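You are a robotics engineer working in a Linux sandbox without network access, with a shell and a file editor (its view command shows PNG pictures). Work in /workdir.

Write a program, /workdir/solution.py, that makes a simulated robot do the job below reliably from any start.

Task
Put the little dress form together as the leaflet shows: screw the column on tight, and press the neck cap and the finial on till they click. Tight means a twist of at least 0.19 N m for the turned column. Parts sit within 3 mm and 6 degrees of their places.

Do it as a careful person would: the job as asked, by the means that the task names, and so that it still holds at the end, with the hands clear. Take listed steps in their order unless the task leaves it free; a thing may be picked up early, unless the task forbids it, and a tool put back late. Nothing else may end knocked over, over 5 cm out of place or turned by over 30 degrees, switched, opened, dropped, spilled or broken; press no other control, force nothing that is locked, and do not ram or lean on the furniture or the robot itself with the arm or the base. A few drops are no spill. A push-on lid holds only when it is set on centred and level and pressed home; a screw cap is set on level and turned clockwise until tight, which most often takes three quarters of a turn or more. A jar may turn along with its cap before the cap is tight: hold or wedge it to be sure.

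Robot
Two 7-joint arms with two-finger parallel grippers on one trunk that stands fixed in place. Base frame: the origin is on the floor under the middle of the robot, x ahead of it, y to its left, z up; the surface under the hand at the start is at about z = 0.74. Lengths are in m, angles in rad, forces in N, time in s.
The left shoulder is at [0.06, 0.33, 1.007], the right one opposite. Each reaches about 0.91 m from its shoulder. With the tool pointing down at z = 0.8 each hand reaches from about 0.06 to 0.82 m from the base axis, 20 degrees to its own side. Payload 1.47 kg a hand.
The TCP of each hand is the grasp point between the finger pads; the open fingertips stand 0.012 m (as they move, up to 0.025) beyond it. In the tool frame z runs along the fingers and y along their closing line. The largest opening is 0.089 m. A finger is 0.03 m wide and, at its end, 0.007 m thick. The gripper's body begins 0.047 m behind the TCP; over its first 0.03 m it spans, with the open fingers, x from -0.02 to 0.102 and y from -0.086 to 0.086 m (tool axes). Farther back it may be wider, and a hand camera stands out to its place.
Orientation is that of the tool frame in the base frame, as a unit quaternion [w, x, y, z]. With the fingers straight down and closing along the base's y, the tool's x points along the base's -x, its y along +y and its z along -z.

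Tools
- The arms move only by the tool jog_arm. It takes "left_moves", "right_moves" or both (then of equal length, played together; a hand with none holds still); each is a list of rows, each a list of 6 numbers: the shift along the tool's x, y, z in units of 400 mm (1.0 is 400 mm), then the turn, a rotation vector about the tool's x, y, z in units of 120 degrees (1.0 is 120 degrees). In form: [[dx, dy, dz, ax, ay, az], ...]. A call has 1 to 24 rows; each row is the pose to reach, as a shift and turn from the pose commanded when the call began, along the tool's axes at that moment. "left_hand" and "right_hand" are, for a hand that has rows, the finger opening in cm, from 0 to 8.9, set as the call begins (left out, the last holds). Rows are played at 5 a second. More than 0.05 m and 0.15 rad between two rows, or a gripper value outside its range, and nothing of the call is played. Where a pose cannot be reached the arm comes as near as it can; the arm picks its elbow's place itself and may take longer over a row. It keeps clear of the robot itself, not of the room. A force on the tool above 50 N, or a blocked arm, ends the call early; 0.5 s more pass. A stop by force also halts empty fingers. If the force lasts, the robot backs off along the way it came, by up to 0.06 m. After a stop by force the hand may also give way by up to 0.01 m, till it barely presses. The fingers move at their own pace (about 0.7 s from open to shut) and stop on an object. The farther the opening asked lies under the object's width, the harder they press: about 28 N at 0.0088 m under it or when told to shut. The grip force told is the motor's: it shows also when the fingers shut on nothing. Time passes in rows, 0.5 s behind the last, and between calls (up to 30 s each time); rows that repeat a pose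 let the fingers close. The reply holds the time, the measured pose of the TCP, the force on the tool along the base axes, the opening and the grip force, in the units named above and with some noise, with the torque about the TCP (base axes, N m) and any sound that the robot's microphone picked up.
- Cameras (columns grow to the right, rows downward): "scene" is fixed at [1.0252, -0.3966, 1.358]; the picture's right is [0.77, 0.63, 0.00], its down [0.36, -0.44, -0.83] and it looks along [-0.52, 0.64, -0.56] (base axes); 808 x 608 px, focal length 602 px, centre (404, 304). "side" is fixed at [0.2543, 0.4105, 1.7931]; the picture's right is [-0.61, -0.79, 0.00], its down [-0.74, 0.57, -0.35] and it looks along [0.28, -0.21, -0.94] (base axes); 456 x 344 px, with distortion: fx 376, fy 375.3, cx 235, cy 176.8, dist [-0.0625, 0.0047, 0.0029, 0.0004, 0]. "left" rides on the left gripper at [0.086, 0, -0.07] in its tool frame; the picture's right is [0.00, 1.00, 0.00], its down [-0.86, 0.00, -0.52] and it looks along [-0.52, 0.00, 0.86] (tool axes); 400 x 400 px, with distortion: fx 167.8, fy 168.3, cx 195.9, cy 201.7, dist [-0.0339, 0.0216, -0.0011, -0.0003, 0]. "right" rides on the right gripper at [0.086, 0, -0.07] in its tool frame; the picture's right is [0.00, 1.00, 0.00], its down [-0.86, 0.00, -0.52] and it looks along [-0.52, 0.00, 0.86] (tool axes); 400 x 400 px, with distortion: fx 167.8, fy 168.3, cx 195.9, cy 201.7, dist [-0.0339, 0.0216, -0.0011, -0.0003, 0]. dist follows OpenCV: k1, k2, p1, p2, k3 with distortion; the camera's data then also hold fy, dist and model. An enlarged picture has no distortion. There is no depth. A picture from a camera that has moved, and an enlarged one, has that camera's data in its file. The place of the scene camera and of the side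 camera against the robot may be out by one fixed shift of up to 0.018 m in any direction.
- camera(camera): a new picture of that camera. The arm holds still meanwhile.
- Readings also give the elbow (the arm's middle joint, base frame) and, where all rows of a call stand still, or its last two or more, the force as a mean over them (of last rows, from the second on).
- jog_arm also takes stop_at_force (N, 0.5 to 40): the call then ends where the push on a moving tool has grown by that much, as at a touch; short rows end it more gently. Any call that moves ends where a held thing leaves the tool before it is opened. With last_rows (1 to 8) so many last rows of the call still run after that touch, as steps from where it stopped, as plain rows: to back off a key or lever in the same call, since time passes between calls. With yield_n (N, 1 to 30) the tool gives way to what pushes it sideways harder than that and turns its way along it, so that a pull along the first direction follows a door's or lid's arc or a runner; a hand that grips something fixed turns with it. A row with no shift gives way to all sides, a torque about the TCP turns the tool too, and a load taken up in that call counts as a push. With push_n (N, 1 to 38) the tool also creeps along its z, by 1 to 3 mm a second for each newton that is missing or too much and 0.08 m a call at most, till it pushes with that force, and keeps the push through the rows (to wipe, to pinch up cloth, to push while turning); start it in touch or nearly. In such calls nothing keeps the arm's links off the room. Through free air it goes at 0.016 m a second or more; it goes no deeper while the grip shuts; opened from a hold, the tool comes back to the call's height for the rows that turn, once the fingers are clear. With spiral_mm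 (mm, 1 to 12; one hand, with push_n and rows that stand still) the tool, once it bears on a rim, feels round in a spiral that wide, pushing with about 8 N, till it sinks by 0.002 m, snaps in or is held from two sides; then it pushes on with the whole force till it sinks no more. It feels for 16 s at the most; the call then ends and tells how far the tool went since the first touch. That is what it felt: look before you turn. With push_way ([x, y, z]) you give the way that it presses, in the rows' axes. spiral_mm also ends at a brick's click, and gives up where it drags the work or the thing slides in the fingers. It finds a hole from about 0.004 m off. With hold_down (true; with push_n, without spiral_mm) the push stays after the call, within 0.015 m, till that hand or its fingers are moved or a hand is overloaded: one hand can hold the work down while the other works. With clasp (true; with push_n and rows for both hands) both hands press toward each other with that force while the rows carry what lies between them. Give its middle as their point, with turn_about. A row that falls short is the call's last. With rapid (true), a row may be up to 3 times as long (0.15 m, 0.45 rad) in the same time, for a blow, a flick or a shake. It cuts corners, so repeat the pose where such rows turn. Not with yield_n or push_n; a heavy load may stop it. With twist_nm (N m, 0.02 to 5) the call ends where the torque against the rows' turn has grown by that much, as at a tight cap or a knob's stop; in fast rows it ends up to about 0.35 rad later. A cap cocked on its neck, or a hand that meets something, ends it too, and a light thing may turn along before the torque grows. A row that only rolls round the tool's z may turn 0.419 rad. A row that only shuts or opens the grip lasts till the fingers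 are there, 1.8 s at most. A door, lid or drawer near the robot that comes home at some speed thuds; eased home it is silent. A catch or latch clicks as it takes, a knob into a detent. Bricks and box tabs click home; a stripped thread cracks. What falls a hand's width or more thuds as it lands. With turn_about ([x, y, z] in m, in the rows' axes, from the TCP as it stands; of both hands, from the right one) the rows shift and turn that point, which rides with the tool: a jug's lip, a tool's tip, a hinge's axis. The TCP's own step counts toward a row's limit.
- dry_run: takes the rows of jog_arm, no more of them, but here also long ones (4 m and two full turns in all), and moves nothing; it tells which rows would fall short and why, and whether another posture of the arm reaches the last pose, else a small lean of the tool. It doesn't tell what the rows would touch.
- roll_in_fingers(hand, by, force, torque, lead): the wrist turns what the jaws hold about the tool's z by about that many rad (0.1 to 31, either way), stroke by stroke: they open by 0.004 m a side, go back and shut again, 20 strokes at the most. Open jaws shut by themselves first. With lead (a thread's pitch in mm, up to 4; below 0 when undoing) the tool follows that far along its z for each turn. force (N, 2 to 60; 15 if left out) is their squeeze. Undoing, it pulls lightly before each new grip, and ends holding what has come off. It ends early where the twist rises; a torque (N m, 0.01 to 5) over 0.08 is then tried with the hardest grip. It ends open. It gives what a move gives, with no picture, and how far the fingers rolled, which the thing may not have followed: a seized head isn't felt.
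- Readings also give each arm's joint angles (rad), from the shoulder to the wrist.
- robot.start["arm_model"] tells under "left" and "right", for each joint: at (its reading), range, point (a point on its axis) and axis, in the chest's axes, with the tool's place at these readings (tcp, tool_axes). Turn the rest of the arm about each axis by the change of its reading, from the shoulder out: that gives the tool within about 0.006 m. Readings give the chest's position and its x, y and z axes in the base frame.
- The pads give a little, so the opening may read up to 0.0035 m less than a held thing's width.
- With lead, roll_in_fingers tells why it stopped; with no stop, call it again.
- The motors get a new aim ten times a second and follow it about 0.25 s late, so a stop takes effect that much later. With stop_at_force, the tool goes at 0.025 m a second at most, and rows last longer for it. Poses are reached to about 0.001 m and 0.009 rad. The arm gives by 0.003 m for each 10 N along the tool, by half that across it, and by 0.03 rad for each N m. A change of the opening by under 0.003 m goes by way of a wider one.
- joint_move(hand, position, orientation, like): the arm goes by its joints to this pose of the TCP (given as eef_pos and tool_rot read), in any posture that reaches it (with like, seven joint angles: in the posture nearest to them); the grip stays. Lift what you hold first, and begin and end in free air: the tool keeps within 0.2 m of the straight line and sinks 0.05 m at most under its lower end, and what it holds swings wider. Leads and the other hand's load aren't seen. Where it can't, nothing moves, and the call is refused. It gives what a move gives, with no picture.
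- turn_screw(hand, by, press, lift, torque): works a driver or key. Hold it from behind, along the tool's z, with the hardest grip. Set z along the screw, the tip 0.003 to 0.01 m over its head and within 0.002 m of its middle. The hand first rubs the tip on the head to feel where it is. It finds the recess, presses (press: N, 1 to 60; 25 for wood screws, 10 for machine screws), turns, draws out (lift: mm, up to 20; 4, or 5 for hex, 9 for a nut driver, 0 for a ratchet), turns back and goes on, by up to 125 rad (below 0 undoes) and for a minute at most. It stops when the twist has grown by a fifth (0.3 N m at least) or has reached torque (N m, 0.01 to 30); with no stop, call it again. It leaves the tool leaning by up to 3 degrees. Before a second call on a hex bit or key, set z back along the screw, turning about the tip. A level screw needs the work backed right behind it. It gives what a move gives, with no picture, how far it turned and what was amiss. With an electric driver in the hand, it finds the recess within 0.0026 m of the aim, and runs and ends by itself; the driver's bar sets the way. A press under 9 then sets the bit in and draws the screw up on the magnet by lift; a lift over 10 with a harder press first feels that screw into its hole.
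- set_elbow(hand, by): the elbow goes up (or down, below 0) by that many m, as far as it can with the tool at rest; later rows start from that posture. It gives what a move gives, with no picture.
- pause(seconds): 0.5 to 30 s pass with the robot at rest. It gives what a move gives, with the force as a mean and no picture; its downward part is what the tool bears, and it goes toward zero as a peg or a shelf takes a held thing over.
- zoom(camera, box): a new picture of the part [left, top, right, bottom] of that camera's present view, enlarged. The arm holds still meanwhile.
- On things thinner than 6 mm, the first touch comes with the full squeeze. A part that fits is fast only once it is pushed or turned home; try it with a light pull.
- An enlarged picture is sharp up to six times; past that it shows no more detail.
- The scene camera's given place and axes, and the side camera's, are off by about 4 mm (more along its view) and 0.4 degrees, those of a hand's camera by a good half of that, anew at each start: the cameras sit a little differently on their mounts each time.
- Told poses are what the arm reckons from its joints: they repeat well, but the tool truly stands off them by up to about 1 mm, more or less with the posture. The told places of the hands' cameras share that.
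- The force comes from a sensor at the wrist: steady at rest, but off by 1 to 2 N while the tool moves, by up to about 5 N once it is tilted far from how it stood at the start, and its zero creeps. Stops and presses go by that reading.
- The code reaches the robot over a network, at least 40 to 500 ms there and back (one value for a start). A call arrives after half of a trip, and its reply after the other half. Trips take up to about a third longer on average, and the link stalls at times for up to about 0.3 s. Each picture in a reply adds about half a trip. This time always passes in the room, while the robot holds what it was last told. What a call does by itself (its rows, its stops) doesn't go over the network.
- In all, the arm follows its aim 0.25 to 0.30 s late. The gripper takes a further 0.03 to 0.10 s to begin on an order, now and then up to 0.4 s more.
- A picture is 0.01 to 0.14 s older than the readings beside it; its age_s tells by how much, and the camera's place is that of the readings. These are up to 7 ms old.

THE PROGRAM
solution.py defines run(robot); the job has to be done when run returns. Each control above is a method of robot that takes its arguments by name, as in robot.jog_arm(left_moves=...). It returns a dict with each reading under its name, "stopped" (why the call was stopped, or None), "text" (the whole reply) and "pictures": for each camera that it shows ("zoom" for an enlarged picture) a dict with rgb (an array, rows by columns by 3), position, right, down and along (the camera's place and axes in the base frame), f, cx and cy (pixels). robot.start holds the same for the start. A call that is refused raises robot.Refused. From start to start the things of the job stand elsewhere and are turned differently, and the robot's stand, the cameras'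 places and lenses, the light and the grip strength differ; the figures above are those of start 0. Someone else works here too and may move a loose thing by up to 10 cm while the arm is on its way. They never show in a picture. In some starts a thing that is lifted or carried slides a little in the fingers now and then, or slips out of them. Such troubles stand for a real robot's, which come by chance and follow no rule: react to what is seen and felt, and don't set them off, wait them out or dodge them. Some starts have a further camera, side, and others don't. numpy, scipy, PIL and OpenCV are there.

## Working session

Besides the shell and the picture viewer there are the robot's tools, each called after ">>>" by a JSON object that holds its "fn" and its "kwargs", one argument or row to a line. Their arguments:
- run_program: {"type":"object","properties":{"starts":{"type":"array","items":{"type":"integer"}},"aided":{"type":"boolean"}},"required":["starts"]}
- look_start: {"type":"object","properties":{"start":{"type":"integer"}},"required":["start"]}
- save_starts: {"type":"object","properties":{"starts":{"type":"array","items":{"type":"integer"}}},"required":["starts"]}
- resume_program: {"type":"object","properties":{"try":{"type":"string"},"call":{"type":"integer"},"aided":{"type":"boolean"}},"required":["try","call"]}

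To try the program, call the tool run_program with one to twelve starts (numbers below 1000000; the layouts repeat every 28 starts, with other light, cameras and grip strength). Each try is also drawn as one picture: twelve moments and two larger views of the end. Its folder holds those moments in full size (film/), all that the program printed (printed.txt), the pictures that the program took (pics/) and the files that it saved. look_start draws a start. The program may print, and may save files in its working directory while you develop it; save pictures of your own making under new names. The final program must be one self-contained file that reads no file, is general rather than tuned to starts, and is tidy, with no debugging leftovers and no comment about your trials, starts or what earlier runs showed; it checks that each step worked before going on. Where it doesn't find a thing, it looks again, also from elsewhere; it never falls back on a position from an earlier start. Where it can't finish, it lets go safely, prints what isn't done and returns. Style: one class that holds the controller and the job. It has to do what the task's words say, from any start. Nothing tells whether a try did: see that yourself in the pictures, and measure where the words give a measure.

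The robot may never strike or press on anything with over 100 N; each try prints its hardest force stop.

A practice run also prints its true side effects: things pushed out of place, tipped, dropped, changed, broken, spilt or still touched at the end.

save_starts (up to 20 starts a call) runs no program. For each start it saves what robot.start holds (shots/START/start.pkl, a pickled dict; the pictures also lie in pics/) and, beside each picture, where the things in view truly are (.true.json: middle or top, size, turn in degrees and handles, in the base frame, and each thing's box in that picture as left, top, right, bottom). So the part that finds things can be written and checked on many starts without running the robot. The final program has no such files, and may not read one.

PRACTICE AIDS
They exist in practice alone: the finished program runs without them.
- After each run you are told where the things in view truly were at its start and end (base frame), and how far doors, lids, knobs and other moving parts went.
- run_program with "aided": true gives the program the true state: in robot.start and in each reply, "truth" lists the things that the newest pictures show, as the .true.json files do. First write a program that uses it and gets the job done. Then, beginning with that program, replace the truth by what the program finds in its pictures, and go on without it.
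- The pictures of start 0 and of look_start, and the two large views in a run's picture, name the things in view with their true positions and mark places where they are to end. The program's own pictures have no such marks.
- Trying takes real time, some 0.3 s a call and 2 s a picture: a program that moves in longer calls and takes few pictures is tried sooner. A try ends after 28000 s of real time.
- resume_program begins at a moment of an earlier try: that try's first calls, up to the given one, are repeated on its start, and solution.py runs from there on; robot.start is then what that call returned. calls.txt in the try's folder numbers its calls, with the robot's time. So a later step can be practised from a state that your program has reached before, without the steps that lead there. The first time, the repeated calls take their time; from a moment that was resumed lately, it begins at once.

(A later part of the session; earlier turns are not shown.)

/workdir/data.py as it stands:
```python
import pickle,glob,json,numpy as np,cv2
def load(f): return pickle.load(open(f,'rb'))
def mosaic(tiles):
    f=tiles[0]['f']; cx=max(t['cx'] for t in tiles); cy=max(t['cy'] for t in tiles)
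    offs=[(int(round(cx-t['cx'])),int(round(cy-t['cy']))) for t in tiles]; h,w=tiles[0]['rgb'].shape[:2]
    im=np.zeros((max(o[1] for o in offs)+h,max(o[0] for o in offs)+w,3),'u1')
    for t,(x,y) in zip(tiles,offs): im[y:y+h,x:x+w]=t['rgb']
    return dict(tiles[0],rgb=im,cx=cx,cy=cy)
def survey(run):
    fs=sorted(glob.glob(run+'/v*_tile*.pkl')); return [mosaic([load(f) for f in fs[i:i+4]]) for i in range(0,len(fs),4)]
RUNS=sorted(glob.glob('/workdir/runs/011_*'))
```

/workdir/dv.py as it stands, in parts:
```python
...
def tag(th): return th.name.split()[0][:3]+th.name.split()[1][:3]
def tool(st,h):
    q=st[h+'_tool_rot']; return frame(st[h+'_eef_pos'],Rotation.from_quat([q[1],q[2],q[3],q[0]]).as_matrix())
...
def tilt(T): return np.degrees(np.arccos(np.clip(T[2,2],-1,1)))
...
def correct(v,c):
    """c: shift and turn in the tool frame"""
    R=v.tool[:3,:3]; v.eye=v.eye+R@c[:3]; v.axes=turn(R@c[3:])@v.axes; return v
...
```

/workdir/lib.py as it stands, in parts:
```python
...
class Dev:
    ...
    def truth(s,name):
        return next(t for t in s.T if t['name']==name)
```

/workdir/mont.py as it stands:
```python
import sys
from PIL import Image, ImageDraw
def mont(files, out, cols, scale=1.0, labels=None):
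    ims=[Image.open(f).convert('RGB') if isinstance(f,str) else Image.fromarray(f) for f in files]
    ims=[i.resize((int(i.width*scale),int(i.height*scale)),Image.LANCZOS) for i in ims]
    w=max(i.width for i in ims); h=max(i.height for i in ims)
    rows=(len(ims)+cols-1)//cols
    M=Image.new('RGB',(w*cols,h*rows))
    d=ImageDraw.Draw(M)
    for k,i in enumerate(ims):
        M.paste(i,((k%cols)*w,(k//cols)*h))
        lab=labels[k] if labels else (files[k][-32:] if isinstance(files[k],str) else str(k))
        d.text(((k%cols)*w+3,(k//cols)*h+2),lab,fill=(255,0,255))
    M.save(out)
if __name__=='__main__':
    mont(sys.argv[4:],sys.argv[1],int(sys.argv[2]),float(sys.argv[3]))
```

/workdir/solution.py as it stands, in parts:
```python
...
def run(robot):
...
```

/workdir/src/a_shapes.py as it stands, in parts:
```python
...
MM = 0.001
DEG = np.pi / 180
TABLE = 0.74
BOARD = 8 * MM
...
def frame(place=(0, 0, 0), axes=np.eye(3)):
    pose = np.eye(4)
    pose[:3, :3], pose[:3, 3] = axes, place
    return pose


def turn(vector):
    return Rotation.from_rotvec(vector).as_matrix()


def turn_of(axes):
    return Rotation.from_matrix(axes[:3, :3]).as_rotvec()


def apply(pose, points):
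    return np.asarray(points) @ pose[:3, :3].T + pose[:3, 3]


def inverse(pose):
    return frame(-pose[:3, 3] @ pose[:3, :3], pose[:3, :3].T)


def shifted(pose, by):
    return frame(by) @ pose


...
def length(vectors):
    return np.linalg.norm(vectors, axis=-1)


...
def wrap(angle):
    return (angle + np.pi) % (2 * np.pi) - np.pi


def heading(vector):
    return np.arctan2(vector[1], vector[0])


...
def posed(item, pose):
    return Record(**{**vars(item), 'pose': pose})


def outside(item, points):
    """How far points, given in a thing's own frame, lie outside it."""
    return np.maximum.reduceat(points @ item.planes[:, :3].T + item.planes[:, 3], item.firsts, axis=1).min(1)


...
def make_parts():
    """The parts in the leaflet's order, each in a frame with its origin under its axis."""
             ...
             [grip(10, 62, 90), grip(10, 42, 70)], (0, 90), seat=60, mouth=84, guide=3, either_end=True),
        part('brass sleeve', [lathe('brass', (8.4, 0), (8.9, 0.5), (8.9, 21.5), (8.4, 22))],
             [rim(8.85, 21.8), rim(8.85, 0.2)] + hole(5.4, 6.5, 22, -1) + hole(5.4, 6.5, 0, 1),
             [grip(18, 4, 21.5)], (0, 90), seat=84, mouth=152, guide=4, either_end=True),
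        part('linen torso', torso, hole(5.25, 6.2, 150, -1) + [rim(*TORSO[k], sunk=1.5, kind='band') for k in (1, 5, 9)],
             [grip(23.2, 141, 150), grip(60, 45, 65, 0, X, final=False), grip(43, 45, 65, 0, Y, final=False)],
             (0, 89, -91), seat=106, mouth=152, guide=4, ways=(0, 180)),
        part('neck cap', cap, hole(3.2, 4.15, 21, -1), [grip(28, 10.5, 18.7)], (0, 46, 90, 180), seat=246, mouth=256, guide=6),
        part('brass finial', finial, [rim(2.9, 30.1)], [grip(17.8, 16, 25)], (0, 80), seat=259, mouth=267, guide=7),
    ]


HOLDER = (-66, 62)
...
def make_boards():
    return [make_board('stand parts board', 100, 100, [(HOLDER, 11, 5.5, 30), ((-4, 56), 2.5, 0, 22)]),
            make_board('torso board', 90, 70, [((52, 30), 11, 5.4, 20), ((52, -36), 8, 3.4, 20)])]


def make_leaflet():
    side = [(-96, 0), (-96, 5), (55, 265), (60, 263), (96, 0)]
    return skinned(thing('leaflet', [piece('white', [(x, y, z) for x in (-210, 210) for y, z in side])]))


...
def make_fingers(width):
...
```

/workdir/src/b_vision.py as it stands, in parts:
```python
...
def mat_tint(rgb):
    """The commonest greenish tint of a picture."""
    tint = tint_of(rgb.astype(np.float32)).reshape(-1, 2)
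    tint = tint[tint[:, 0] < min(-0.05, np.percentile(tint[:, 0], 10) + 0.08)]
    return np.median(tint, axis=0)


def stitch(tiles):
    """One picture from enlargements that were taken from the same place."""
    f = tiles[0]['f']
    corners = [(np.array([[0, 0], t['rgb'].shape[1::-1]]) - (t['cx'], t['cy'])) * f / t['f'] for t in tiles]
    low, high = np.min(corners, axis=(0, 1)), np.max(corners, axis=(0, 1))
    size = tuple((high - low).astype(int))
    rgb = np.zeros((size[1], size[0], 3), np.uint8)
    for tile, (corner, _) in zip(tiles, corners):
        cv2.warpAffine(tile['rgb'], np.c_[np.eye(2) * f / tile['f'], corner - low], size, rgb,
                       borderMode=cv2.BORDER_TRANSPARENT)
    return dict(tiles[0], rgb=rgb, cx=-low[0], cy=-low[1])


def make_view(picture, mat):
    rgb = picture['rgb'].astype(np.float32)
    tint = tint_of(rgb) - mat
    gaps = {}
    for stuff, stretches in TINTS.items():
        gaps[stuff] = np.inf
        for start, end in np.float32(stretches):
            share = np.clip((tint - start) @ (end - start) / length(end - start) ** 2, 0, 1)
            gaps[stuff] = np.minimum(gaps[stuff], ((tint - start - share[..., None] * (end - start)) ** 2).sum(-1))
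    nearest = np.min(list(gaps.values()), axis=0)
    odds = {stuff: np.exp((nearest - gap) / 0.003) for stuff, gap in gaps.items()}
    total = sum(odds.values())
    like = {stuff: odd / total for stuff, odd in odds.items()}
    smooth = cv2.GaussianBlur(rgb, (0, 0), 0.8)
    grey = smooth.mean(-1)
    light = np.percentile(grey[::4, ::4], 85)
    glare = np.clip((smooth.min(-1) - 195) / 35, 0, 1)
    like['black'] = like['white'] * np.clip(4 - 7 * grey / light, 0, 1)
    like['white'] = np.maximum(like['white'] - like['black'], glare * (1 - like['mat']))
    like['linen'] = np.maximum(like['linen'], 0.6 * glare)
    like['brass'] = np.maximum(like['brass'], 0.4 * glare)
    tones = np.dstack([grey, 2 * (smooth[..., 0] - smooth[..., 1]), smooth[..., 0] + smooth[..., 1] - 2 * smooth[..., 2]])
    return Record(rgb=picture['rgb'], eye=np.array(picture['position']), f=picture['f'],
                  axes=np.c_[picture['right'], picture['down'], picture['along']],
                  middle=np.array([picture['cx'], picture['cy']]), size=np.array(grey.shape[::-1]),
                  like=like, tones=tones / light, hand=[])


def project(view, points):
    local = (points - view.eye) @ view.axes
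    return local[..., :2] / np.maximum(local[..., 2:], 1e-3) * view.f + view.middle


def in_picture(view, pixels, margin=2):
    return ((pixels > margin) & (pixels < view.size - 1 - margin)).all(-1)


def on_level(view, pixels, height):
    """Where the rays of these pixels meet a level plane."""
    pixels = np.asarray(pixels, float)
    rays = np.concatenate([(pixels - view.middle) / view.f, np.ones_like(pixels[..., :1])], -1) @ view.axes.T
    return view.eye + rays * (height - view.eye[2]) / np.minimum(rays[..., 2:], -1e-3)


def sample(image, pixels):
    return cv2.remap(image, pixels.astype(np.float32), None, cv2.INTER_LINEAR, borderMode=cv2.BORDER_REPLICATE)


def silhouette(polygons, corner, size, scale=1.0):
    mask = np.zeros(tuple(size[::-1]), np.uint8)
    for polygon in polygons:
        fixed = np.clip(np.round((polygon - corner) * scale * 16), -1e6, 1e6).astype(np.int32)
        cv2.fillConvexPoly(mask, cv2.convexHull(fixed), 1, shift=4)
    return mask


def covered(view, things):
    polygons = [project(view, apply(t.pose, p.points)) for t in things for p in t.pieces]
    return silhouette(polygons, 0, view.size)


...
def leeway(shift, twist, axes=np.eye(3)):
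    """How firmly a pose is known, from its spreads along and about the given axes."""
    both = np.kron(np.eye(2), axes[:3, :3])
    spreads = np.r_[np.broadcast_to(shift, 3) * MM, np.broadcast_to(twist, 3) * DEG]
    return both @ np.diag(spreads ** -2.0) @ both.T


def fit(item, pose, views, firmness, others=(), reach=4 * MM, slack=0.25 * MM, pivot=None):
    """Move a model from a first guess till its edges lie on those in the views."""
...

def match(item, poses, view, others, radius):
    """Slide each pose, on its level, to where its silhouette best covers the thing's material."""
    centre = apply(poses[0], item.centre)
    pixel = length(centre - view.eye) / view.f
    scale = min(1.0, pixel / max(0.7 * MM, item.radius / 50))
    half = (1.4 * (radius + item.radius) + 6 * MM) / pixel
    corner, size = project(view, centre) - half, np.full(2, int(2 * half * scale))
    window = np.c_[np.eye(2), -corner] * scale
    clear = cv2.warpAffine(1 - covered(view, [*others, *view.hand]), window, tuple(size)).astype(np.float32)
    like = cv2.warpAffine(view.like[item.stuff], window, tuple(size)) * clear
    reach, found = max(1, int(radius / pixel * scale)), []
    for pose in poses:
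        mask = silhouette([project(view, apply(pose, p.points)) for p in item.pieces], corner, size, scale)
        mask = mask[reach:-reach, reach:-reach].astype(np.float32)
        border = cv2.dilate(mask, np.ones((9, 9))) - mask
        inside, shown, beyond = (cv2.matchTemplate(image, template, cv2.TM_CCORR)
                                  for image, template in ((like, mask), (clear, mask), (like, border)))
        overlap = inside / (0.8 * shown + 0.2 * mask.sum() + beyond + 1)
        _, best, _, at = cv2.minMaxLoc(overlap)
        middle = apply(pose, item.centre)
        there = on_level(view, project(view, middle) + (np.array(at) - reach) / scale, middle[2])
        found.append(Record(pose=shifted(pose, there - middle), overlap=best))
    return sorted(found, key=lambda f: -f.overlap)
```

View /workdir/tmp/a.png

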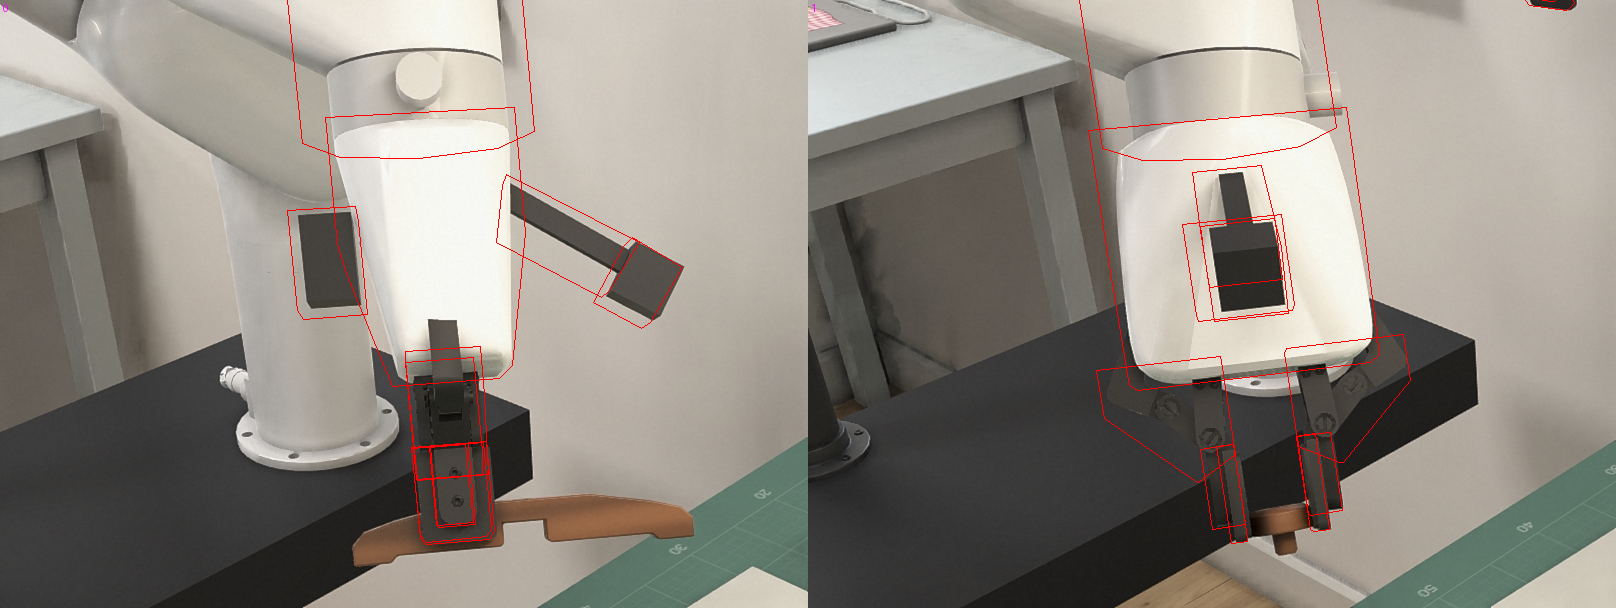

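```bash
cd /workdir && sed -i 's/\[grip(17.8, 16, 25)\], (0, 80)/[grip(17.8, 16, 25)], (0, 90, 105)/' src/a_shapes.py && cat >> src/b_vision.py <<'E'


def blobs(view, stuff, others):
    """Patches of one material that the known things do not explain: middle and area of each, in pixels."""
    known = cv2.dilate(covered(view, [*others, *view.hand]), np.ones((7, 7)))
    mask = ((cv2.blur(view.like[stuff], (3, 3)) > 0.45) & (known == 0)).astype(np.uint8)
    _, _, facts, middles = cv2.connectedComponentsWithStats(cv2.morphologyEx(mask, cv2.MORPH_CLOSE, np.ones((5, 5))))
    return [(middle, fact[cv2.CC_STAT_AREA]) for middle, fact in zip(middles[1:], facts[1:])]


# The table's top as a grid of cells, for a map of where the mat shows.
CELL = 4 * MM
CELLS = np.dstack([*np.mgrid[0.2:1.2:CELL, -0.9:0.9:CELL], np.full((250, 450), TABLE)])


def mat_map(views):
    shown = np.zeros(CELLS.shape[:2], np.float32)
    for view in views:
        pixels = project(view, CELLS)
        usable = in_picture(view, pixels) & (pixels[..., 1] < view.middle[1] + 0.3 * view.f)
        shown = np.maximum(shown, sample(view.like['mat'], pixels) * usable)
    return shown


def find_patch(mat, low, high, yaws, open_behind=False):
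    """The pose at which a rectangle best covers a gap in the mat's map, with mat round it."""
    count = int((length(np.maximum(abs(low), abs(high))) + 0.02) / CELL)
    grid = np.dstack(np.mgrid[-count:count + 1, -count:count + 1]) * CELL
    best = Record(score=-1)
    for yaw in yaws:
        local = grid @ turn(Z * yaw)[:2, :2]
        out = np.maximum(low - local, local - high).max(-1)
        inner, border = out < 0, (out > 0) & (out < 0.016) & ~(open_behind & (local[..., 1] > high[1]))
        _, score, _, at = cv2.minMaxLoc(cv2.matchTemplate(mat, np.float32(border / border.sum() - inner / inner.sum()),
                                                          cv2.TM_CCORR))
        if score > best.score:
            best = Record(score=score, pose=frame(CELLS[at[1] + count, at[0] + count], turn(Z * yaw)))
    return best


def apart(item, first, second):
    """The angle between two attitudes of a part, leaving aside turns that do not show."""
    if item.ways is None:
        along = first[:3, 2] @ second[:3, 2]
        return np.arccos(np.clip(abs(along) if item.either_end else along, -1, 1))
    twins = (np.eye(3), np.diag([-1, -1, 1]))[:1 if item.stuff == 'linen' else 2]
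    return min(length(turn_of(first[:3, :3] @ twin @ second[:3, :3].T)) for twin in twins)


def lean_of(pose):
    return np.arccos(np.clip(pose[2, 2], -1, 1))
E
cat > src/e_seeing.py <<'E'

    # ------------------------------------------------------------ what is where

    def known(self, *but):
        """The things whose places are known, other than the given ones and what a hand holds."""
        skip = [item.name for item in (*but, self.held) if item]
        return [item for item in (*self.parts, *self.boards, self.leaflet) if item.pose is not None and item.name not in skip]

    def floor(self, points, margin=0.0):
        """The height of the mat or a board under each point."""
        height = np.full(len(points), TABLE)
        for board in self.boards:
            if board.pose is not None:
                local = apply(inverse(board.pose), points)
                height[(abs(local[:, :2]) < board.high[:2] + margin).all(1)] = TABLE + BOARD
        return height

    def on_table(self, point, margin=0.0):
        return bool(((point[:2] > self.table[0] + margin) & (point[:2] < self.table[1] - margin)).all())

    def settled(self, item, axes, spot):
        """The pose of a thing that rests in this attitude with its middle over a spot."""
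        pose = frame(spot - axes @ item.centre, axes)
        points = apply(pose, item.points)
        under = self.floor(points) if item.ways is None and 0.2 < lean_of(pose) < 0.6 else self.floor(spot[None])
        return shifted(pose, Z * (under - points[:, 2]).max())

    def along_ray(self, item, axes, view, pixel):
        """The resting pose in this attitude whose middle shows at a pixel."""
        height = TABLE + item.centre[2]
        for _ in range(3):
            pose = self.settled(item, axes, on_level(view, pixel, height))
            height = apply(pose, item.centre)[2]
        return shifted(pose, on_level(view, pixel, height) - apply(pose, item.centre))

    def guesses(self, item, view, pixel, radius):
        """The few resting poses that best cover a part's material near a pixel."""
        poses = []
        for rest in item.rests:
            spins = item.ways is None and abs(np.sin(rest)) < 0.01
            poses += [self.along_ray(item, turn(Z * yaw) @ turn(X * rest), view, pixel)
                      for yaw in np.arange(0, 1 if spins else 360, 10) * DEG]
        found, kept = match(item, poses, view, self.known(item), radius), []
        for guess in found:
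            distinct = all(apart(item, guess.pose, other.pose) > 20 * DEG for other in kept[:1]) and \
                all(apart(item, guess.pose, other.pose) > 45 * DEG for other in kept[1:])
            if guess.overlap > max(0.25, 0.75 * found[0].overlap) and (distinct or lean_of(guess.pose) < DEG > 0 * len(kept)
                                                                       and item.ways is None):
                pixel = project(view, apply(guess.pose, item.centre))
                kept.append(Record(pose=self.along_ray(item, guess.pose[:3, :3], view, pixel), overlap=guess.overlap))
        return kept[:6]

    def judge(self, item, guess, views):
        """Fit a guess as resting squarely and, if that is clearly better, as leaning on something."""
        others, reach = self.known(item), max(2 * MM, item.radius / 12)
        best = fit(item, guess.pose, views, leeway((5, 5, 0.7), (0.2, 0.2, 10)), others, reach)
        loose = fit(item, best.pose, views, leeway((5, 5, 3), (8, 8, 10)), others, reach)
        best = loose if loose.score > best.score + 0.07 else best
        best.overlap = guess.overlap
        best.worth = best.score * np.sqrt(guess.overlap * min(1, 0.3 + best.seen)) * (1 if lean_of(best.pose) < 0.1 else 0.93)
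        return best

    def detect(self, views, wanted):
        """Look for the wanted parts all over these views."""
        for item in wanted:
            item.pose = None
        for names in (('torso',), ('foot',), ('column', 'cap'), ('rosette', 'sleeve', 'finial')):
            group = [item for item in wanted if item.name.endswith(names)]
            found = []
            for view in views if group else ():
                others = [other for other in self.known() if other.name not in (b.name for b in self.boards)]
                for pixel, count in blobs(view, group[0].stuff, others):
                    spot = on_level(view, pixel, TABLE + 0.015)
                    area = count * (length(spot - view.eye) / view.f) ** 2
                    for item in group if self.on_table(spot, -0.01) else ():
                        sides = np.sort(item.high - item.low)
                        if 0.2 * sides[0] * sides[1] < area < 5 * sides[1] * sides[2] + 0.004 * (item.stuff == 'wood'):
                            radius = max(0.6 * item.radius, min(1.5 * np.sqrt(area) - item.radius, 0.06))
                            found += [(item, self.judge(item, guess, [view])) for guess in self.guesses(item, view, pixel, radius)]
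            self.found = getattr(self, 'found', []) + found
            for item, result in sorted(found, key=lambda f: -f[1].worth):
                middle = apply(result.pose, item.centre)
                taken = any(outside(other, apply(inverse(other.pose), middle[None]))[0] < 6 * MM
                            for other in self.parts if other.pose is not None and other is not self.held)
                if item.pose is None and not taken and result.worth > 0.3:
                    item.pose, item.worth = result.pose, result.worth

    def find_fixtures(self, views):
        """Find the table's edges, the boards, the leaflet and the pole in its holder."""
        self.mat = mat_map(views)
        cells = CELLS[cv2.morphologyEx(np.uint8(self.mat > 0.6), cv2.MORPH_OPEN, np.ones((9, 9))) > 0]
        self.table = np.percentile(cells[:, :2], (0.2, 99.8), axis=0)
        patch = find_patch(self.mat, np.array([-0.21, -0.096]), np.array([0.21, -0.06]), np.arange(-150, -30, 2) * DEG, True)
        self.leaflet.pose = patch.pose if patch.score > 0.4 else None
        pole = self.parts[4]
        for board, quarters in zip(self.boards, ((0, 1, 2, 3), (0, 2))):
            patch = find_patch(self.mat, board.low[:2], board.high[:2], np.arange(0, 360 / len(quarters), 3) * DEG)
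            board.pose, found = None, []
            for view, quarter in product(views if patch.score > 0.4 else (), quarters):
                result = fit(board, patch.pose @ frame(axes=turn(Z * quarter * np.pi / 2)), [view],
                             leeway((6, 6, 0.5), (0.05, 0.05, 3)), self.known(), 7 * MM)
                result.worth = result.score * result.seen * in_picture(view, project(view, apply(result.pose, board.points))).mean()
                if len(quarters) == 4:
                    result.pole = fit(pole, result.pose @ frame((*np.multiply(HOLDER, MM), BOARD)), [view],
                                      leeway((1.5, 1.5, 0.5), 0.5), [posed(board, result.pose)], 2 * MM)
                    result.worth *= result.pole.score
                found.append(result)
            if found:
                best = max(found, key=lambda f: f.worth)
                board.pose, board.worth = best.pose, sorted((round(float(f.worth), 2), round(heading(f.pose[:3, 0]) / DEG)) for f in found)[::-1][:5]
                if len(quarters) == 4:
                    pole.pose, pole.worth = best.pole.pose, best.pole.score
E
cat > off.py <<'E'
from dv import *
import time
exec('class S:\n'+open('/workdir/src/e_seeing.py').read())
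def fresh():
    s=S(); s.parts=make_parts(); s.boards=make_boards(); s.leaflet=make_leaflet(); s.held=None; return s
def sviews(r):
    fs=sorted(glob.glob(r+'/v*_tile*.pkl')); V=[]; mats={}; CAM=pickle.load(open('/workdir/tmp/cams.pkl','rb'))
    for i in range(0,len(fs),4):
        m=stitch([load(f) for f in fs[i:i+4]]); h=m['cam']; mats.setdefault(h,mat_tint(m['rgb'])); v=make_view(m,mats[h]); v.tool=tool(m['st'],h)
        v.hand=[posed(make_fingers(0.089),v.tool)]; correct(v,CAM[r,h]*[1,1,1,0,0,0]); V.append(v)
    return V
def err(it,t):
    if it.pose is None: return 'NONE'
    d=length(apply(it.pose,it.centre)-t['centre'])*1000; dt=tilt(it.pose)-t['tilt']
    y=np.degrees(wrap(2*(heading(it.pose[:3,0])-np.radians(t['yaw'])))/2) if getattr(it,'ways',1) is not None else 0
    return f"{d:.0f}"+(f" t{dt:.0f}" if abs(dt)>2 else '')+(f" y{y:.0f}" if abs(y)>2 else '')
if __name__=='__main__':
  for r in RUNS:
    T=json.load(open(r+'/truth.json')); t0=time.time(); V=sviews(r); s=fresh(); t1=time.time(); s.find_fixtures(V); t2=time.time(); s.detect(V,[p for p in s.parts if p.stuff!='steel'])
    print(r[-7:],'t %.1f %.1f %.1f'%(t1-t0,t2-t1,time.time()-t2),s.table.round(2).ravel(),'leaf',err(s.leaflet,T['leaflet']),[(err(b,T[b.name]),b.worth[0][0],b.worth[0][1],next((w for w,y in b.worth if abs(y-b.worth[0][1])>20),0)) for b in s.boards])
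    def rival(p): return max([f.worth for i,f in s.found if i is p and (p.pose is None or length((f.pose-p.pose)[:3,3])>0.012 or apart(p,f.pose,p.pose)>0.3)],default=0)
    print('    '+' | '.join(f"{tag(p)} {err(p,T[p.name])} {getattr(p,'worth',0):.2f}/{rival(p):.2f}" for p in s.parts))
E
time python off.py
```

```text
_start0 t 1.2 0.5 45.8 [ 0.36 -0.64  1.09  0.62] leaf 12 [('4', 0.62, -92, 0.12), ('2', 0.85, -106, 0.77)]
    stufoo 4 0.68/0.66 | crofoo 1 0.87/0.77 | braros 2 0.70/0.58 | turcol 3 0.74/0.60 | stepol 4 0.73/0.00 | brasle 1 0.84/0.54 | lintor 2 0.46/0.42 | neccap 4 0.81/0.76 | brafin 6 t114 0.76/0.68
start10 t 1.3 0.7 31.7 [ 0.41 -0.65  1.08  0.55] leaf 10 [('1', 0.72, -62, 0.1), ('1', 0.83, -89, 0.74)]
    stufoo 1 0.75/0.74 | crofoo 2 0.79/0.73 | braros 3 t8 0.78/0.58 | turcol 1 0.78/0.62 | stepol 1 0.80/0.00 | brasle 3 0.87/0.66 | lintor 2 0.51/0.42 | neccap 2 t180 0.85/0.79 | brafin 1 0.71/0.54
_start2 t 0.8 0.4 33.3 [ 0.42 -0.66  1.08  0.55] leaf 8 [('4', 0.57, -121, 0.05), ('2', 0.94, -92, 0.87)]
    stufoo 2 0.66/0.57 | crofoo 3 t4 0.65/0.59 | braros 5 0.65/0.54 | turcol 2 0.75/0.60 | stepol 4 0.77/0.00 | brasle 4 0.85/0.58 | lintor 2 0.61/0.49 | neccap 226 t180 0.55/0.50 | brafin 2 0.72/0.70
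start29 t 1.0 0.5 57.4 [ 0.36 -0.64  1.07  0.64] leaf 7 [('3', 0.58, -96, 0.05), ('4', 0.92, -90, 0.84)]
    stufoo 3 0.73/0.68 | crofoo 3 0.80/0.65 | braros 3 0.73/0.57 | turcol 3 0.76/0.64 | stepol 3 0.65/0.00 | brasle 4 0.77/0.51 | lintor 4 0.57/0.47 | neccap 4 t180 0.85/0.63 | brafin 6 t113 0.78/0.69
start34 t 0.8 0.4 29.7 [ 0.41 -0.65  1.08  0.55] leaf 4 [('3', 0.68, -90, 0.07), ('2', 0.9, -86, 0.82)]
    stufoo 5 0.79/0.68 | crofoo 3 0.80/0.71 | braros 2 0.69/0.44 | turcol 2 0.64/0.51 | stepol 2 0.79/0.00 | brasle 3 0.67/0.37 | lintor 3 0.55/0.47 | neccap 4 0.86/0.85 | brafin 10 t111 0.70/0.63
start35 t 0.9 0.4 38.1 [ 0.41 -0.65  1.05  0.65] leaf 2 [('2', 0.76, -88, 0.12), ('1', 0.97, -101, 0.88)]
    stufoo 1 0.71/0.63 | crofoo 2 0.75/0.65 | braros 3 0.75/0.57 | turcol 249 0.42/0.50 | stepol 2 0.81/0.00 | brasle 2 0.74/0.38 | lintor 1 0.52/0.43 | neccap 5 t180 0.85/0.83 | brafin NONE 0.00/0.59
start37 t 0.9 0.5 46.7 [ 0.36 -0.65  1.07  0.6 ] leaf 7 [('5', 0.6, -90, 0.13), ('2', 0.94, -122, 0.86)]
    stufoo 3 0.81/0.63 | crofoo 6 t-3 0.72/0.78 | braros 5 0.73/0.57 | turcol 7 0.76/0.62 | stepol 5 0.68/0.00 | brasle 6 0.81/0.52 | lintor 6 0.54/0.44 | neccap 5 t180 0.85/0.82 | brafin NONE 0.00/0.67
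_start4 t 1.2 0.5 42.4 [ 0.41 -0.64  1.07  0.64] leaf 4 [('3', 0.69, -84, 0.15), ('2', 0.96, -90, 0.87)]
    stufoo 4 0.71/0.64 | crofoo 4 0.48/0.63 | braros 3 0.72/0.62 | turcol 487 0.33/0.31 | stepol 3 0.80/0.00 | brasle 3 0.63/0.54 | lintor 2 0.57/0.36 | neccap 2 t180 0.84/0.82 | brafin 4 t5 0.75/0.74
start40 t 1.1 0.5 39.7 [ 0.46 -0.64  1.07  0.64] leaf 31 [('1', 0.7, -88, 0.13), ('2', 0.81, -97, 0.72)]
    stufoo 2 0.74/0.74 | crofoo 1 0.78/0.72 | braros 2 0.76/0.56 | turcol 1 0.76/0.62 | stepol 1 0.75/0.00 | brasle 2 0.81/0.48 | lintor 0 0.54/0.40 | neccap 3 t180 0.85/0.85 | brafin 1 0.75/0.71
start41 t 1.0 0.5 32.3 [ 0.41 -0.6   1.05  0.65] leaf 8 [('4', 0.63, -90, 0.12), ('2', 0.81, -92, 0.73)]
    stufoo 3 0.80/0.75 | crofoo 5 0.80/0.72 | braros 6 0.77/0.54 | turcol 5 0.74/0.62 | stepol 4 0.69/0.00 | brasle 3 0.80/0.60 | lintor 2 0.48/0.40 | neccap 5 t180 0.83/0.82 | brafin NONE 0.00/0.54
_start5 t 1.2 0.5 42.6 [ 0.41 -0.65  1.06  0.65] leaf 3 [('3', 0.67, -90, 0.26), ('3', 0.95, -83, 0.87)]
    stufoo NONE 0.00/0.35 | crofoo 345 y45 0.41/0.39 | braros 3 0.71/0.57 | turcol 3 0.64/0.51 | stepol 2 0.75/0.00 | brasle 3 0.80/0.55 | lintor 3 0.53/0.48 | neccap 5 0.84/0.83 | brafin 2 0.83/0.55
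_start8 t 1.3 0.8 37.8 [ 0.46 -0.66  1.08  0.6 ] leaf 7 [('3', 0.62, -90, 0.2), ('3', 0.94, -90, 0.85)]
    stufoo 4 0.72/0.74 | crofoo 5 t-3 0.77/0.66 | braros 4 0.69/0.61 | turcol 7 0.80/0.66 | stepol 3 0.78/0.00 | brasle 3 0.83/0.56 | lintor 4 0.48/0.41 | neccap 8 0.86/0.82 | brafin 3 0.81/0.71
real	8m16.911s
user	8m18.292s
sys	0m0.520s
```

```bash
cd /workdir && cat > t12.py <<'E'
from off import *
import cProfile,pstats
r='/workdir/runs/011_start5'; V=sviews(r); s=fresh(); s.find_fixtures(V)
cProfile.run("s.detect(V,[p for p in s.parts if p.stuff!='steel'])",'tmp/prof'); pstats.Stats('tmp/prof').sort_stats('cumtime').print_stats(14)
ims=[]
for r,k in (('5',0),('5',1),('35',0),('4',0)):
    V=sviews('/workdir/runs/011_start'+r); v=V[k]; ims+=[v.rgb,np.uint8(255*np.dstack([v.like['wood'],v.like['brass'],v.like['linen']]))]
mont(ims[::2]+ims[1::2],'tmp/a.png',4,0.6)
E
python t12.py | tail -22 | cut -c1-150
```

```text
         8839618 function calls in 53.327 seconds

   Ordered by: cumulative time
   List reduced from 243 to 14 due to restriction <14>

   ncalls  tottime  percall  cumtime  percall filename:lineno(function)
        1    0.000    0.000   53.327   53.327 {built-in method builtins.exec}
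        1    0.000    0.000   53.327   53.327 <string>:1(<module>)
        1    0.014    0.014   53.327   53.327 <string>:64(detect)
       73    0.069    0.001   40.616    0.556 <string>:37(guesses)
       73    0.762    0.010   36.692    0.503 /workdir/src/b_vision.py:223(match)
    22108    0.050    0.000   31.922    0.001 /workdir/src/b_vision.py:238(<genexpr>)
    16581   31.871    0.002   31.871    0.002 {matchTemplate}
      275    0.010    0.000   12.550    0.046 <string>:54(judge)
      550    0.707    0.001   12.392    0.023 /workdir/src/b_vision.py:193(fit)
     1650    0.907    0.001    8.523    0.005 /workdir/src/b_vision.py:116(edges_of)
     3300    1.139    0.000    3.432    0.001 /workdir/src/b_vision.py:101(hidden)
     1650    0.612    0.000    2.364    0.001 /workdir/src/b_vision.py:157(find_edges)
     5892    0.060    0.000    2.210    0.000 <string>:29(along_ray)
```

View /workdir/tmp/a.png

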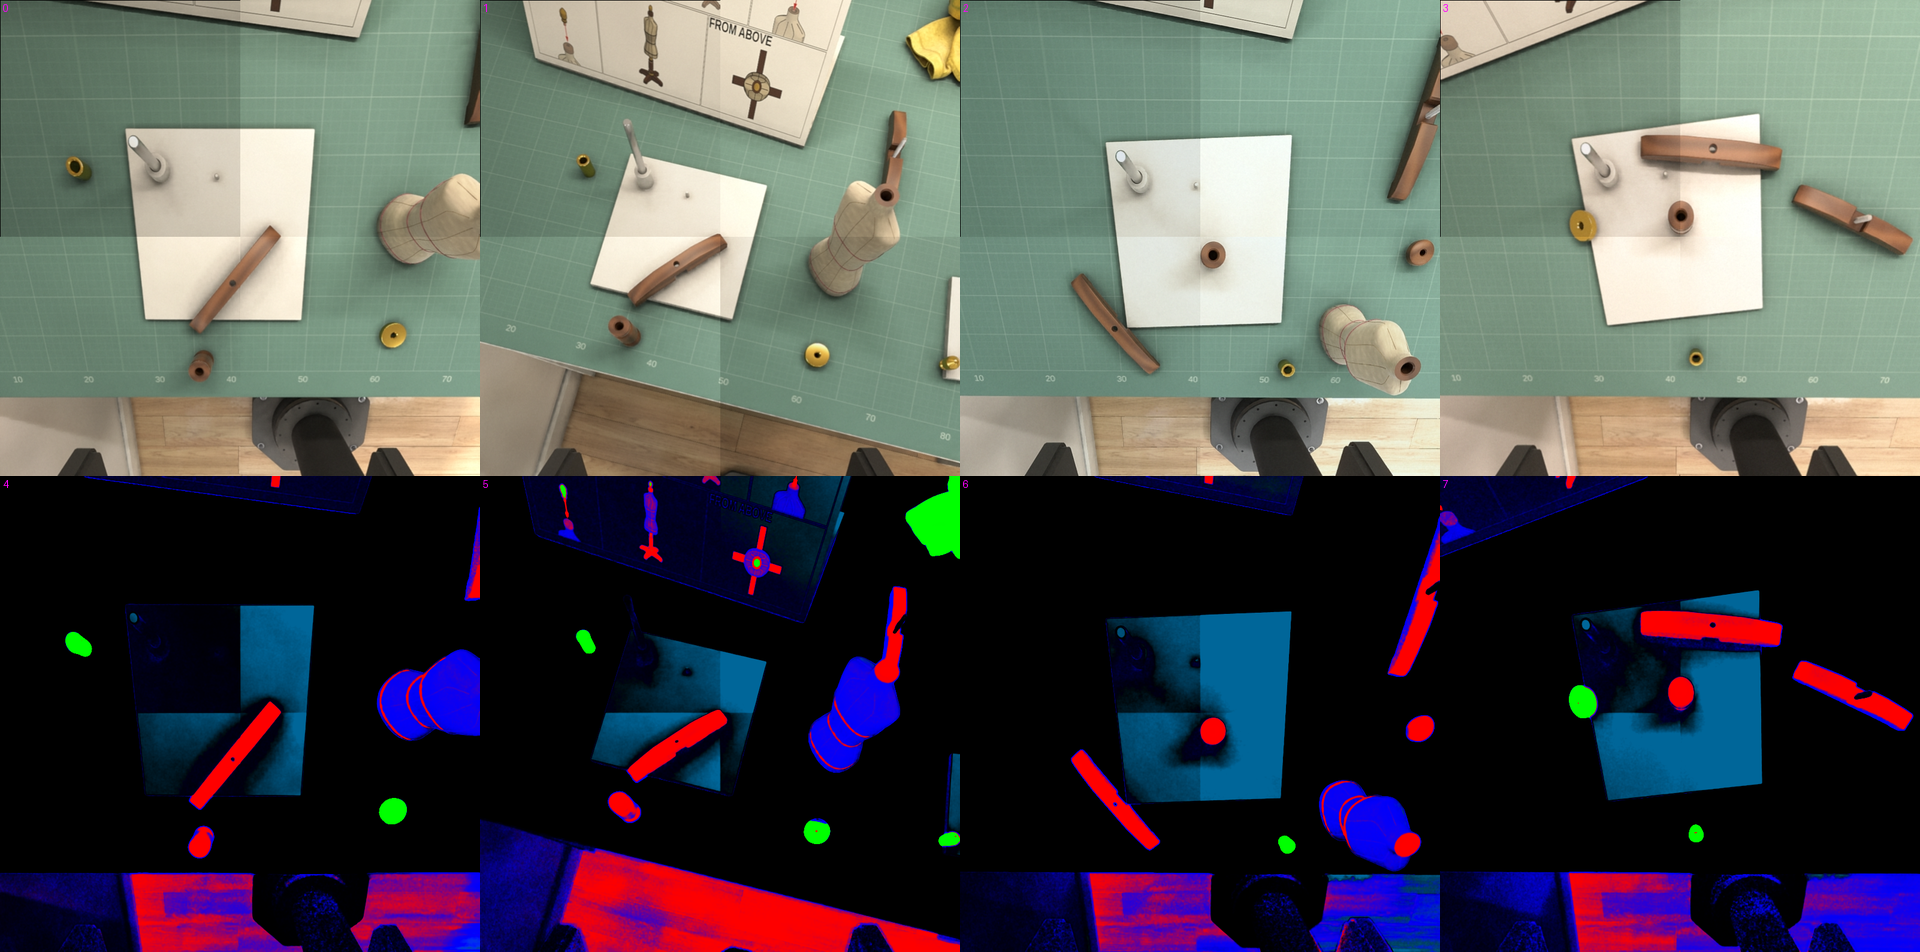

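```bash
cd /workdir && python - <<'E'
v=open('src/b_vision.py').read()
a=v.index("def match("); b=v.index("def blobs(")
v=v[:a]+'''def match(item, poses, view, others, radius):
    """Slide each pose, on its level, to where its silhouette best covers the thing's material."""
    centre = apply(poses[0], item.centre)
    pixel = length(centre - view.eye) / view.f
    scale = min(1.0, pixel / max(0.7 * MM, item.radius / 40))
    half = (1.25 * (radius + item.radius) + 6 * MM) / pixel
    corner, size = project(view, centre) - half, np.full(2, int(2 * half * scale))
    window = np.c_[np.eye(2), -corner] * scale
    clear = cv2.warpAffine(1 - covered(view, [*others, *view.hand]), window, tuple(size)).astype(np.float32)
    like = cv2.warpAffine(view.like[item.stuff], window, tuple(size)) * clear
    reach, found = max(1, int(radius / pixel * scale)), []
    for pose in poses:
        mask = silhouette([project(view, apply(pose, p.points)) for p in item.pieces], corner, size, scale)
        mask = mask[reach:-reach, reach:-reach].astype(np.float32)
        border = cv2.dilate(mask, np.ones((9, 9))) - mask
        x, y = cv2.minMaxLoc(cv2.matchTemplate(like - 0.4 * clear, mask - 0.2 * border, cv2.TM_CCORR))[3]
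        under = np.s_[y:y + len(mask), x:x + len(mask)]
        whole = (mask * (0.2 + 0.8 * clear[under]) + border * like[under]).sum() + 1
        middle = apply(pose, item.centre)
        there = on_level(view, project(view, middle) + (np.array([x, y]) - reach) / scale, middle[2])
        found.append(Record(pose=shifted(pose, there - middle), overlap=(mask * like[under]).sum() / whole))
    return sorted(found, key=lambda f: -f.overlap)


'''+v[b:]
v=v.replace("low, high = np.min(corners, axis=(0, 1)), np.max(corners, axis=(0, 1))","low, high = np.min(corners, axis=(0, 1)) + 2, np.max(corners, axis=(0, 1)) - 2")
v=v.replace("    like['linen'] = np.maximum(like['linen'], 0.6 * glare)\n    like['brass'] = np.maximum(like['brass'], 0.4 * glare)\n","""    for stuff in ('linen', 'brass'):
        like[stuff] = np.maximum(like[stuff], glare * np.minimum(3 * cv2.blur(like[stuff], (21, 21)), 0.8))
""")
open('src/b_vision.py','w').write(v)
s=open('src/e_seeing.py').read()
a=s.index("    def guesses("); b=s.index("    def judge(")
s=s[:a]+'''    def guesses(self, item, view, pixel, radius):
        """The few resting poses that best cover a part's material near a pixel."""
        poses, step = [], 10 if item.radius > 0.05 else 20
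        for rest in item.rests:
            level = abs(np.sin(rest)) < 0.01
            span = 1 if level and item.ways is None else 180 if level and item.stuff == 'wood' else 360
            poses += [self.along_ray(item, turn(Z * yaw) @ turn(X * rest), view, pixel) for yaw in np.arange(0, span, step) * DEG]
        found, kept = match(item, poses, view, self.known(item, *self.boards), radius), []
        for guess in found:
            twin = any(apart(item, guess.pose, other.pose) < (20 if lean_of(guess.pose) * lean_of(other.pose) < 1e-6 else 50) * DEG
                       for other in kept)
            if guess.overlap > max(0.4, 0.8 * found[0].overlap) and not twin:
                pixel = project(view, apply(guess.pose, item.centre))
                kept.append(Record(pose=self.along_ray(item, guess.pose[:3, :3], view, pixel), overlap=guess.overlap))
        return sorted(kept, key=lambda guess: lean_of(guess.pose) > DEG)[:5]

'''+s[b:]
s=s.replace("others = [other for other in self.known() if other.name not in (b.name for b in self.boards)]\n                for pixel, count in blobs(view, group[0].stuff, others):","for pixel, count in blobs(view, group[0].stuff, self.known(*self.boards)):")
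s=s.replace("(1 if lean_of(best.pose) < 0.1 else 0.93)","(1 if lean_of(best.pose) < 0.1 else 0.88)")
open('src/e_seeing.py','w').write(s)
o=open('off.py').read()
o=o.replace("for r in RUNS:","for r in RUNS[int(sys.argv[1])::2]:")
open('off.py','w').write(o)
E
export OMP_NUM_THREADS=1 OPENBLAS_NUM_THREADS=1; (python off.py 0 > tmp/o0 2>&1 & python off.py 1 > tmp/o1 2>&1; wait); cat tmp/o0 tmp/o1 | sed 's/leaf.*//'
```

```text
_start0 t 1.2 0.6 15.0 [ 0.36 -0.64  1.09  0.62] 
    stufoo 4 0.68/0.65 | crofoo 1 0.86/0.73 | braros 2 0.68/0.54 | turcol 3 0.74/0.57 | stepol 4 0.73/0.00 | brasle 1 0.85/0.50 | lintor 2 0.47/0.42 | neccap 4 0.81/0.72 | brafin 6 t114 0.71/0.68
_start2 t 1.0 0.5 10.5 [ 0.42 -0.66  1.08  0.55] 
    stufoo 2 0.66/0.63 | crofoo 3 t4 0.72/0.58 | braros 5 0.67/0.50 | turcol 2 0.75/0.72 | stepol 4 0.77/0.00 | brasle 4 0.85/0.53 | lintor 2 0.59/0.46 | neccap 2 0.85/0.80 | brafin 2 0.72/0.67
start34 t 1.2 0.6 10.0 [ 0.41 -0.65  1.08  0.55] 
    stufoo 5 0.79/0.67 | crofoo 3 0.79/0.70 | braros 2 0.69/0.41 | turcol 2 0.69/0.52 | stepol 2 0.79/0.00 | brasle 3 0.67/0.37 | lintor 3 0.54/0.47 | neccap 4 0.86/0.80 | brafin 10 t112 0.64/0.63
start37 t 0.9 0.4 14.9 [ 0.36 -0.65  1.07  0.6 ] 
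    stufoo 3 0.79/0.64 | crofoo 6 t-3 0.72/0.77 | braros 5 0.73/0.49 | turcol 7 0.76/0.59 | stepol 5 0.68/0.00 | brasle 6 0.80/0.49 | lintor 6 0.54/0.45 | neccap 5 t180 0.81/0.79 | brafin 2 0.70/0.66
start40 t 1.2 0.5 11.0 [ 0.46 -0.64  1.07  0.64] 
    stufoo 2 0.73/0.74 | crofoo 1 0.78/0.70 | braros 2 0.76/0.53 | turcol 1 0.76/0.58 | stepol 1 0.75/0.00 | brasle 2 0.81/0.46 | lintor 0 0.54/0.40 | neccap 1 0.84/0.81 | brafin 1 0.75/0.67
_start5 t 1.0 0.6 12.7 [ 0.41 -0.65  1.06  0.64] 
    stufoo 4 0.40/0.84 | crofoo 2 0.85/0.71 | braros 3 0.71/0.58 | turcol 3 0.64/0.49 | stepol 2 0.75/0.00 | brasle 3 0.80/0.54 | lintor 3 0.53/0.48 | neccap 5 0.84/0.78 | brafin 2 0.82/0.66
start10 t 1.3 0.6 12.5 [ 0.41 -0.65  1.08  0.55] 
    stufoo 1 0.74/0.73 | crofoo 2 0.79/0.69 | braros 3 t8 0.74/0.56 | turcol 1 0.72/0.58 | stepol 1 0.80/0.00 | brasle 3 0.87/0.63 | lintor 2 0.54/0.44 | neccap 2 t180 0.80/0.79 | brafin 1 0.70/0.51
start29 t 1.4 0.4 22.3 [ 0.36 -0.64  1.06  0.63] 
    stufoo 3 0.74/0.67 | crofoo 3 0.80/0.65 | braros 3 0.73/0.53 | turcol 3 0.77/0.60 | stepol 3 0.65/0.00 | brasle 4 0.73/0.45 | lintor 4 0.56/0.47 | neccap 6 0.81/0.81 | brafin 6 t113 0.74/0.69
start35 t 1.2 0.6 12.6 [ 0.41 -0.64  1.05  0.65] 
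    stufoo 1 0.71/0.63 | crofoo 2 0.74/0.65 | braros 3 0.78/0.57 | turcol 2 0.77/0.65 | stepol 2 0.81/0.00 | brasle 2 0.73/0.37 | lintor 1 0.52/0.44 | neccap 1 0.83/0.80 | brafin 1 0.77/0.59
_start4 t 1.2 0.6 11.6 [ 0.41 -0.64  1.06  0.63] 
    stufoo 4 0.71/0.61 | crofoo 4 0.71/0.63 | braros 3 0.72/0.64 | turcol 3 0.74/0.57 | stepol 3 0.80/0.00 | brasle 3 0.63/0.56 | lintor 2 0.57/0.37 | neccap 2 0.82/0.80 | brafin 4 t5 0.76/0.69
start41 t 1.1 0.5 12.1 [ 0.41 -0.6   1.05  0.64] 
    stufoo 3 0.81/0.70 | crofoo 5 0.80/0.72 | braros 6 0.77/0.51 | turcol 5 0.74/0.58 | stepol 4 0.69/0.00 | brasle 3 0.80/0.56 | lintor 2 0.50/0.40 | neccap 2 0.82/0.79 | brafin 2 0.73/0.51
_start8 t 1.0 0.5 10.6 [ 0.46 -0.66  1.08  0.6 ] 
    stufoo 4 0.72/0.74 | crofoo 5 t-3 0.77/0.66 | braros 4 0.69/0.55 | turcol 7 0.80/0.62 | stepol 3 0.78/0.00 | brasle 3 0.85/0.54 | lintor NONE 0.00/0.19 | neccap 8 0.86/0.78 | brafin 3 0.81/0.67
```

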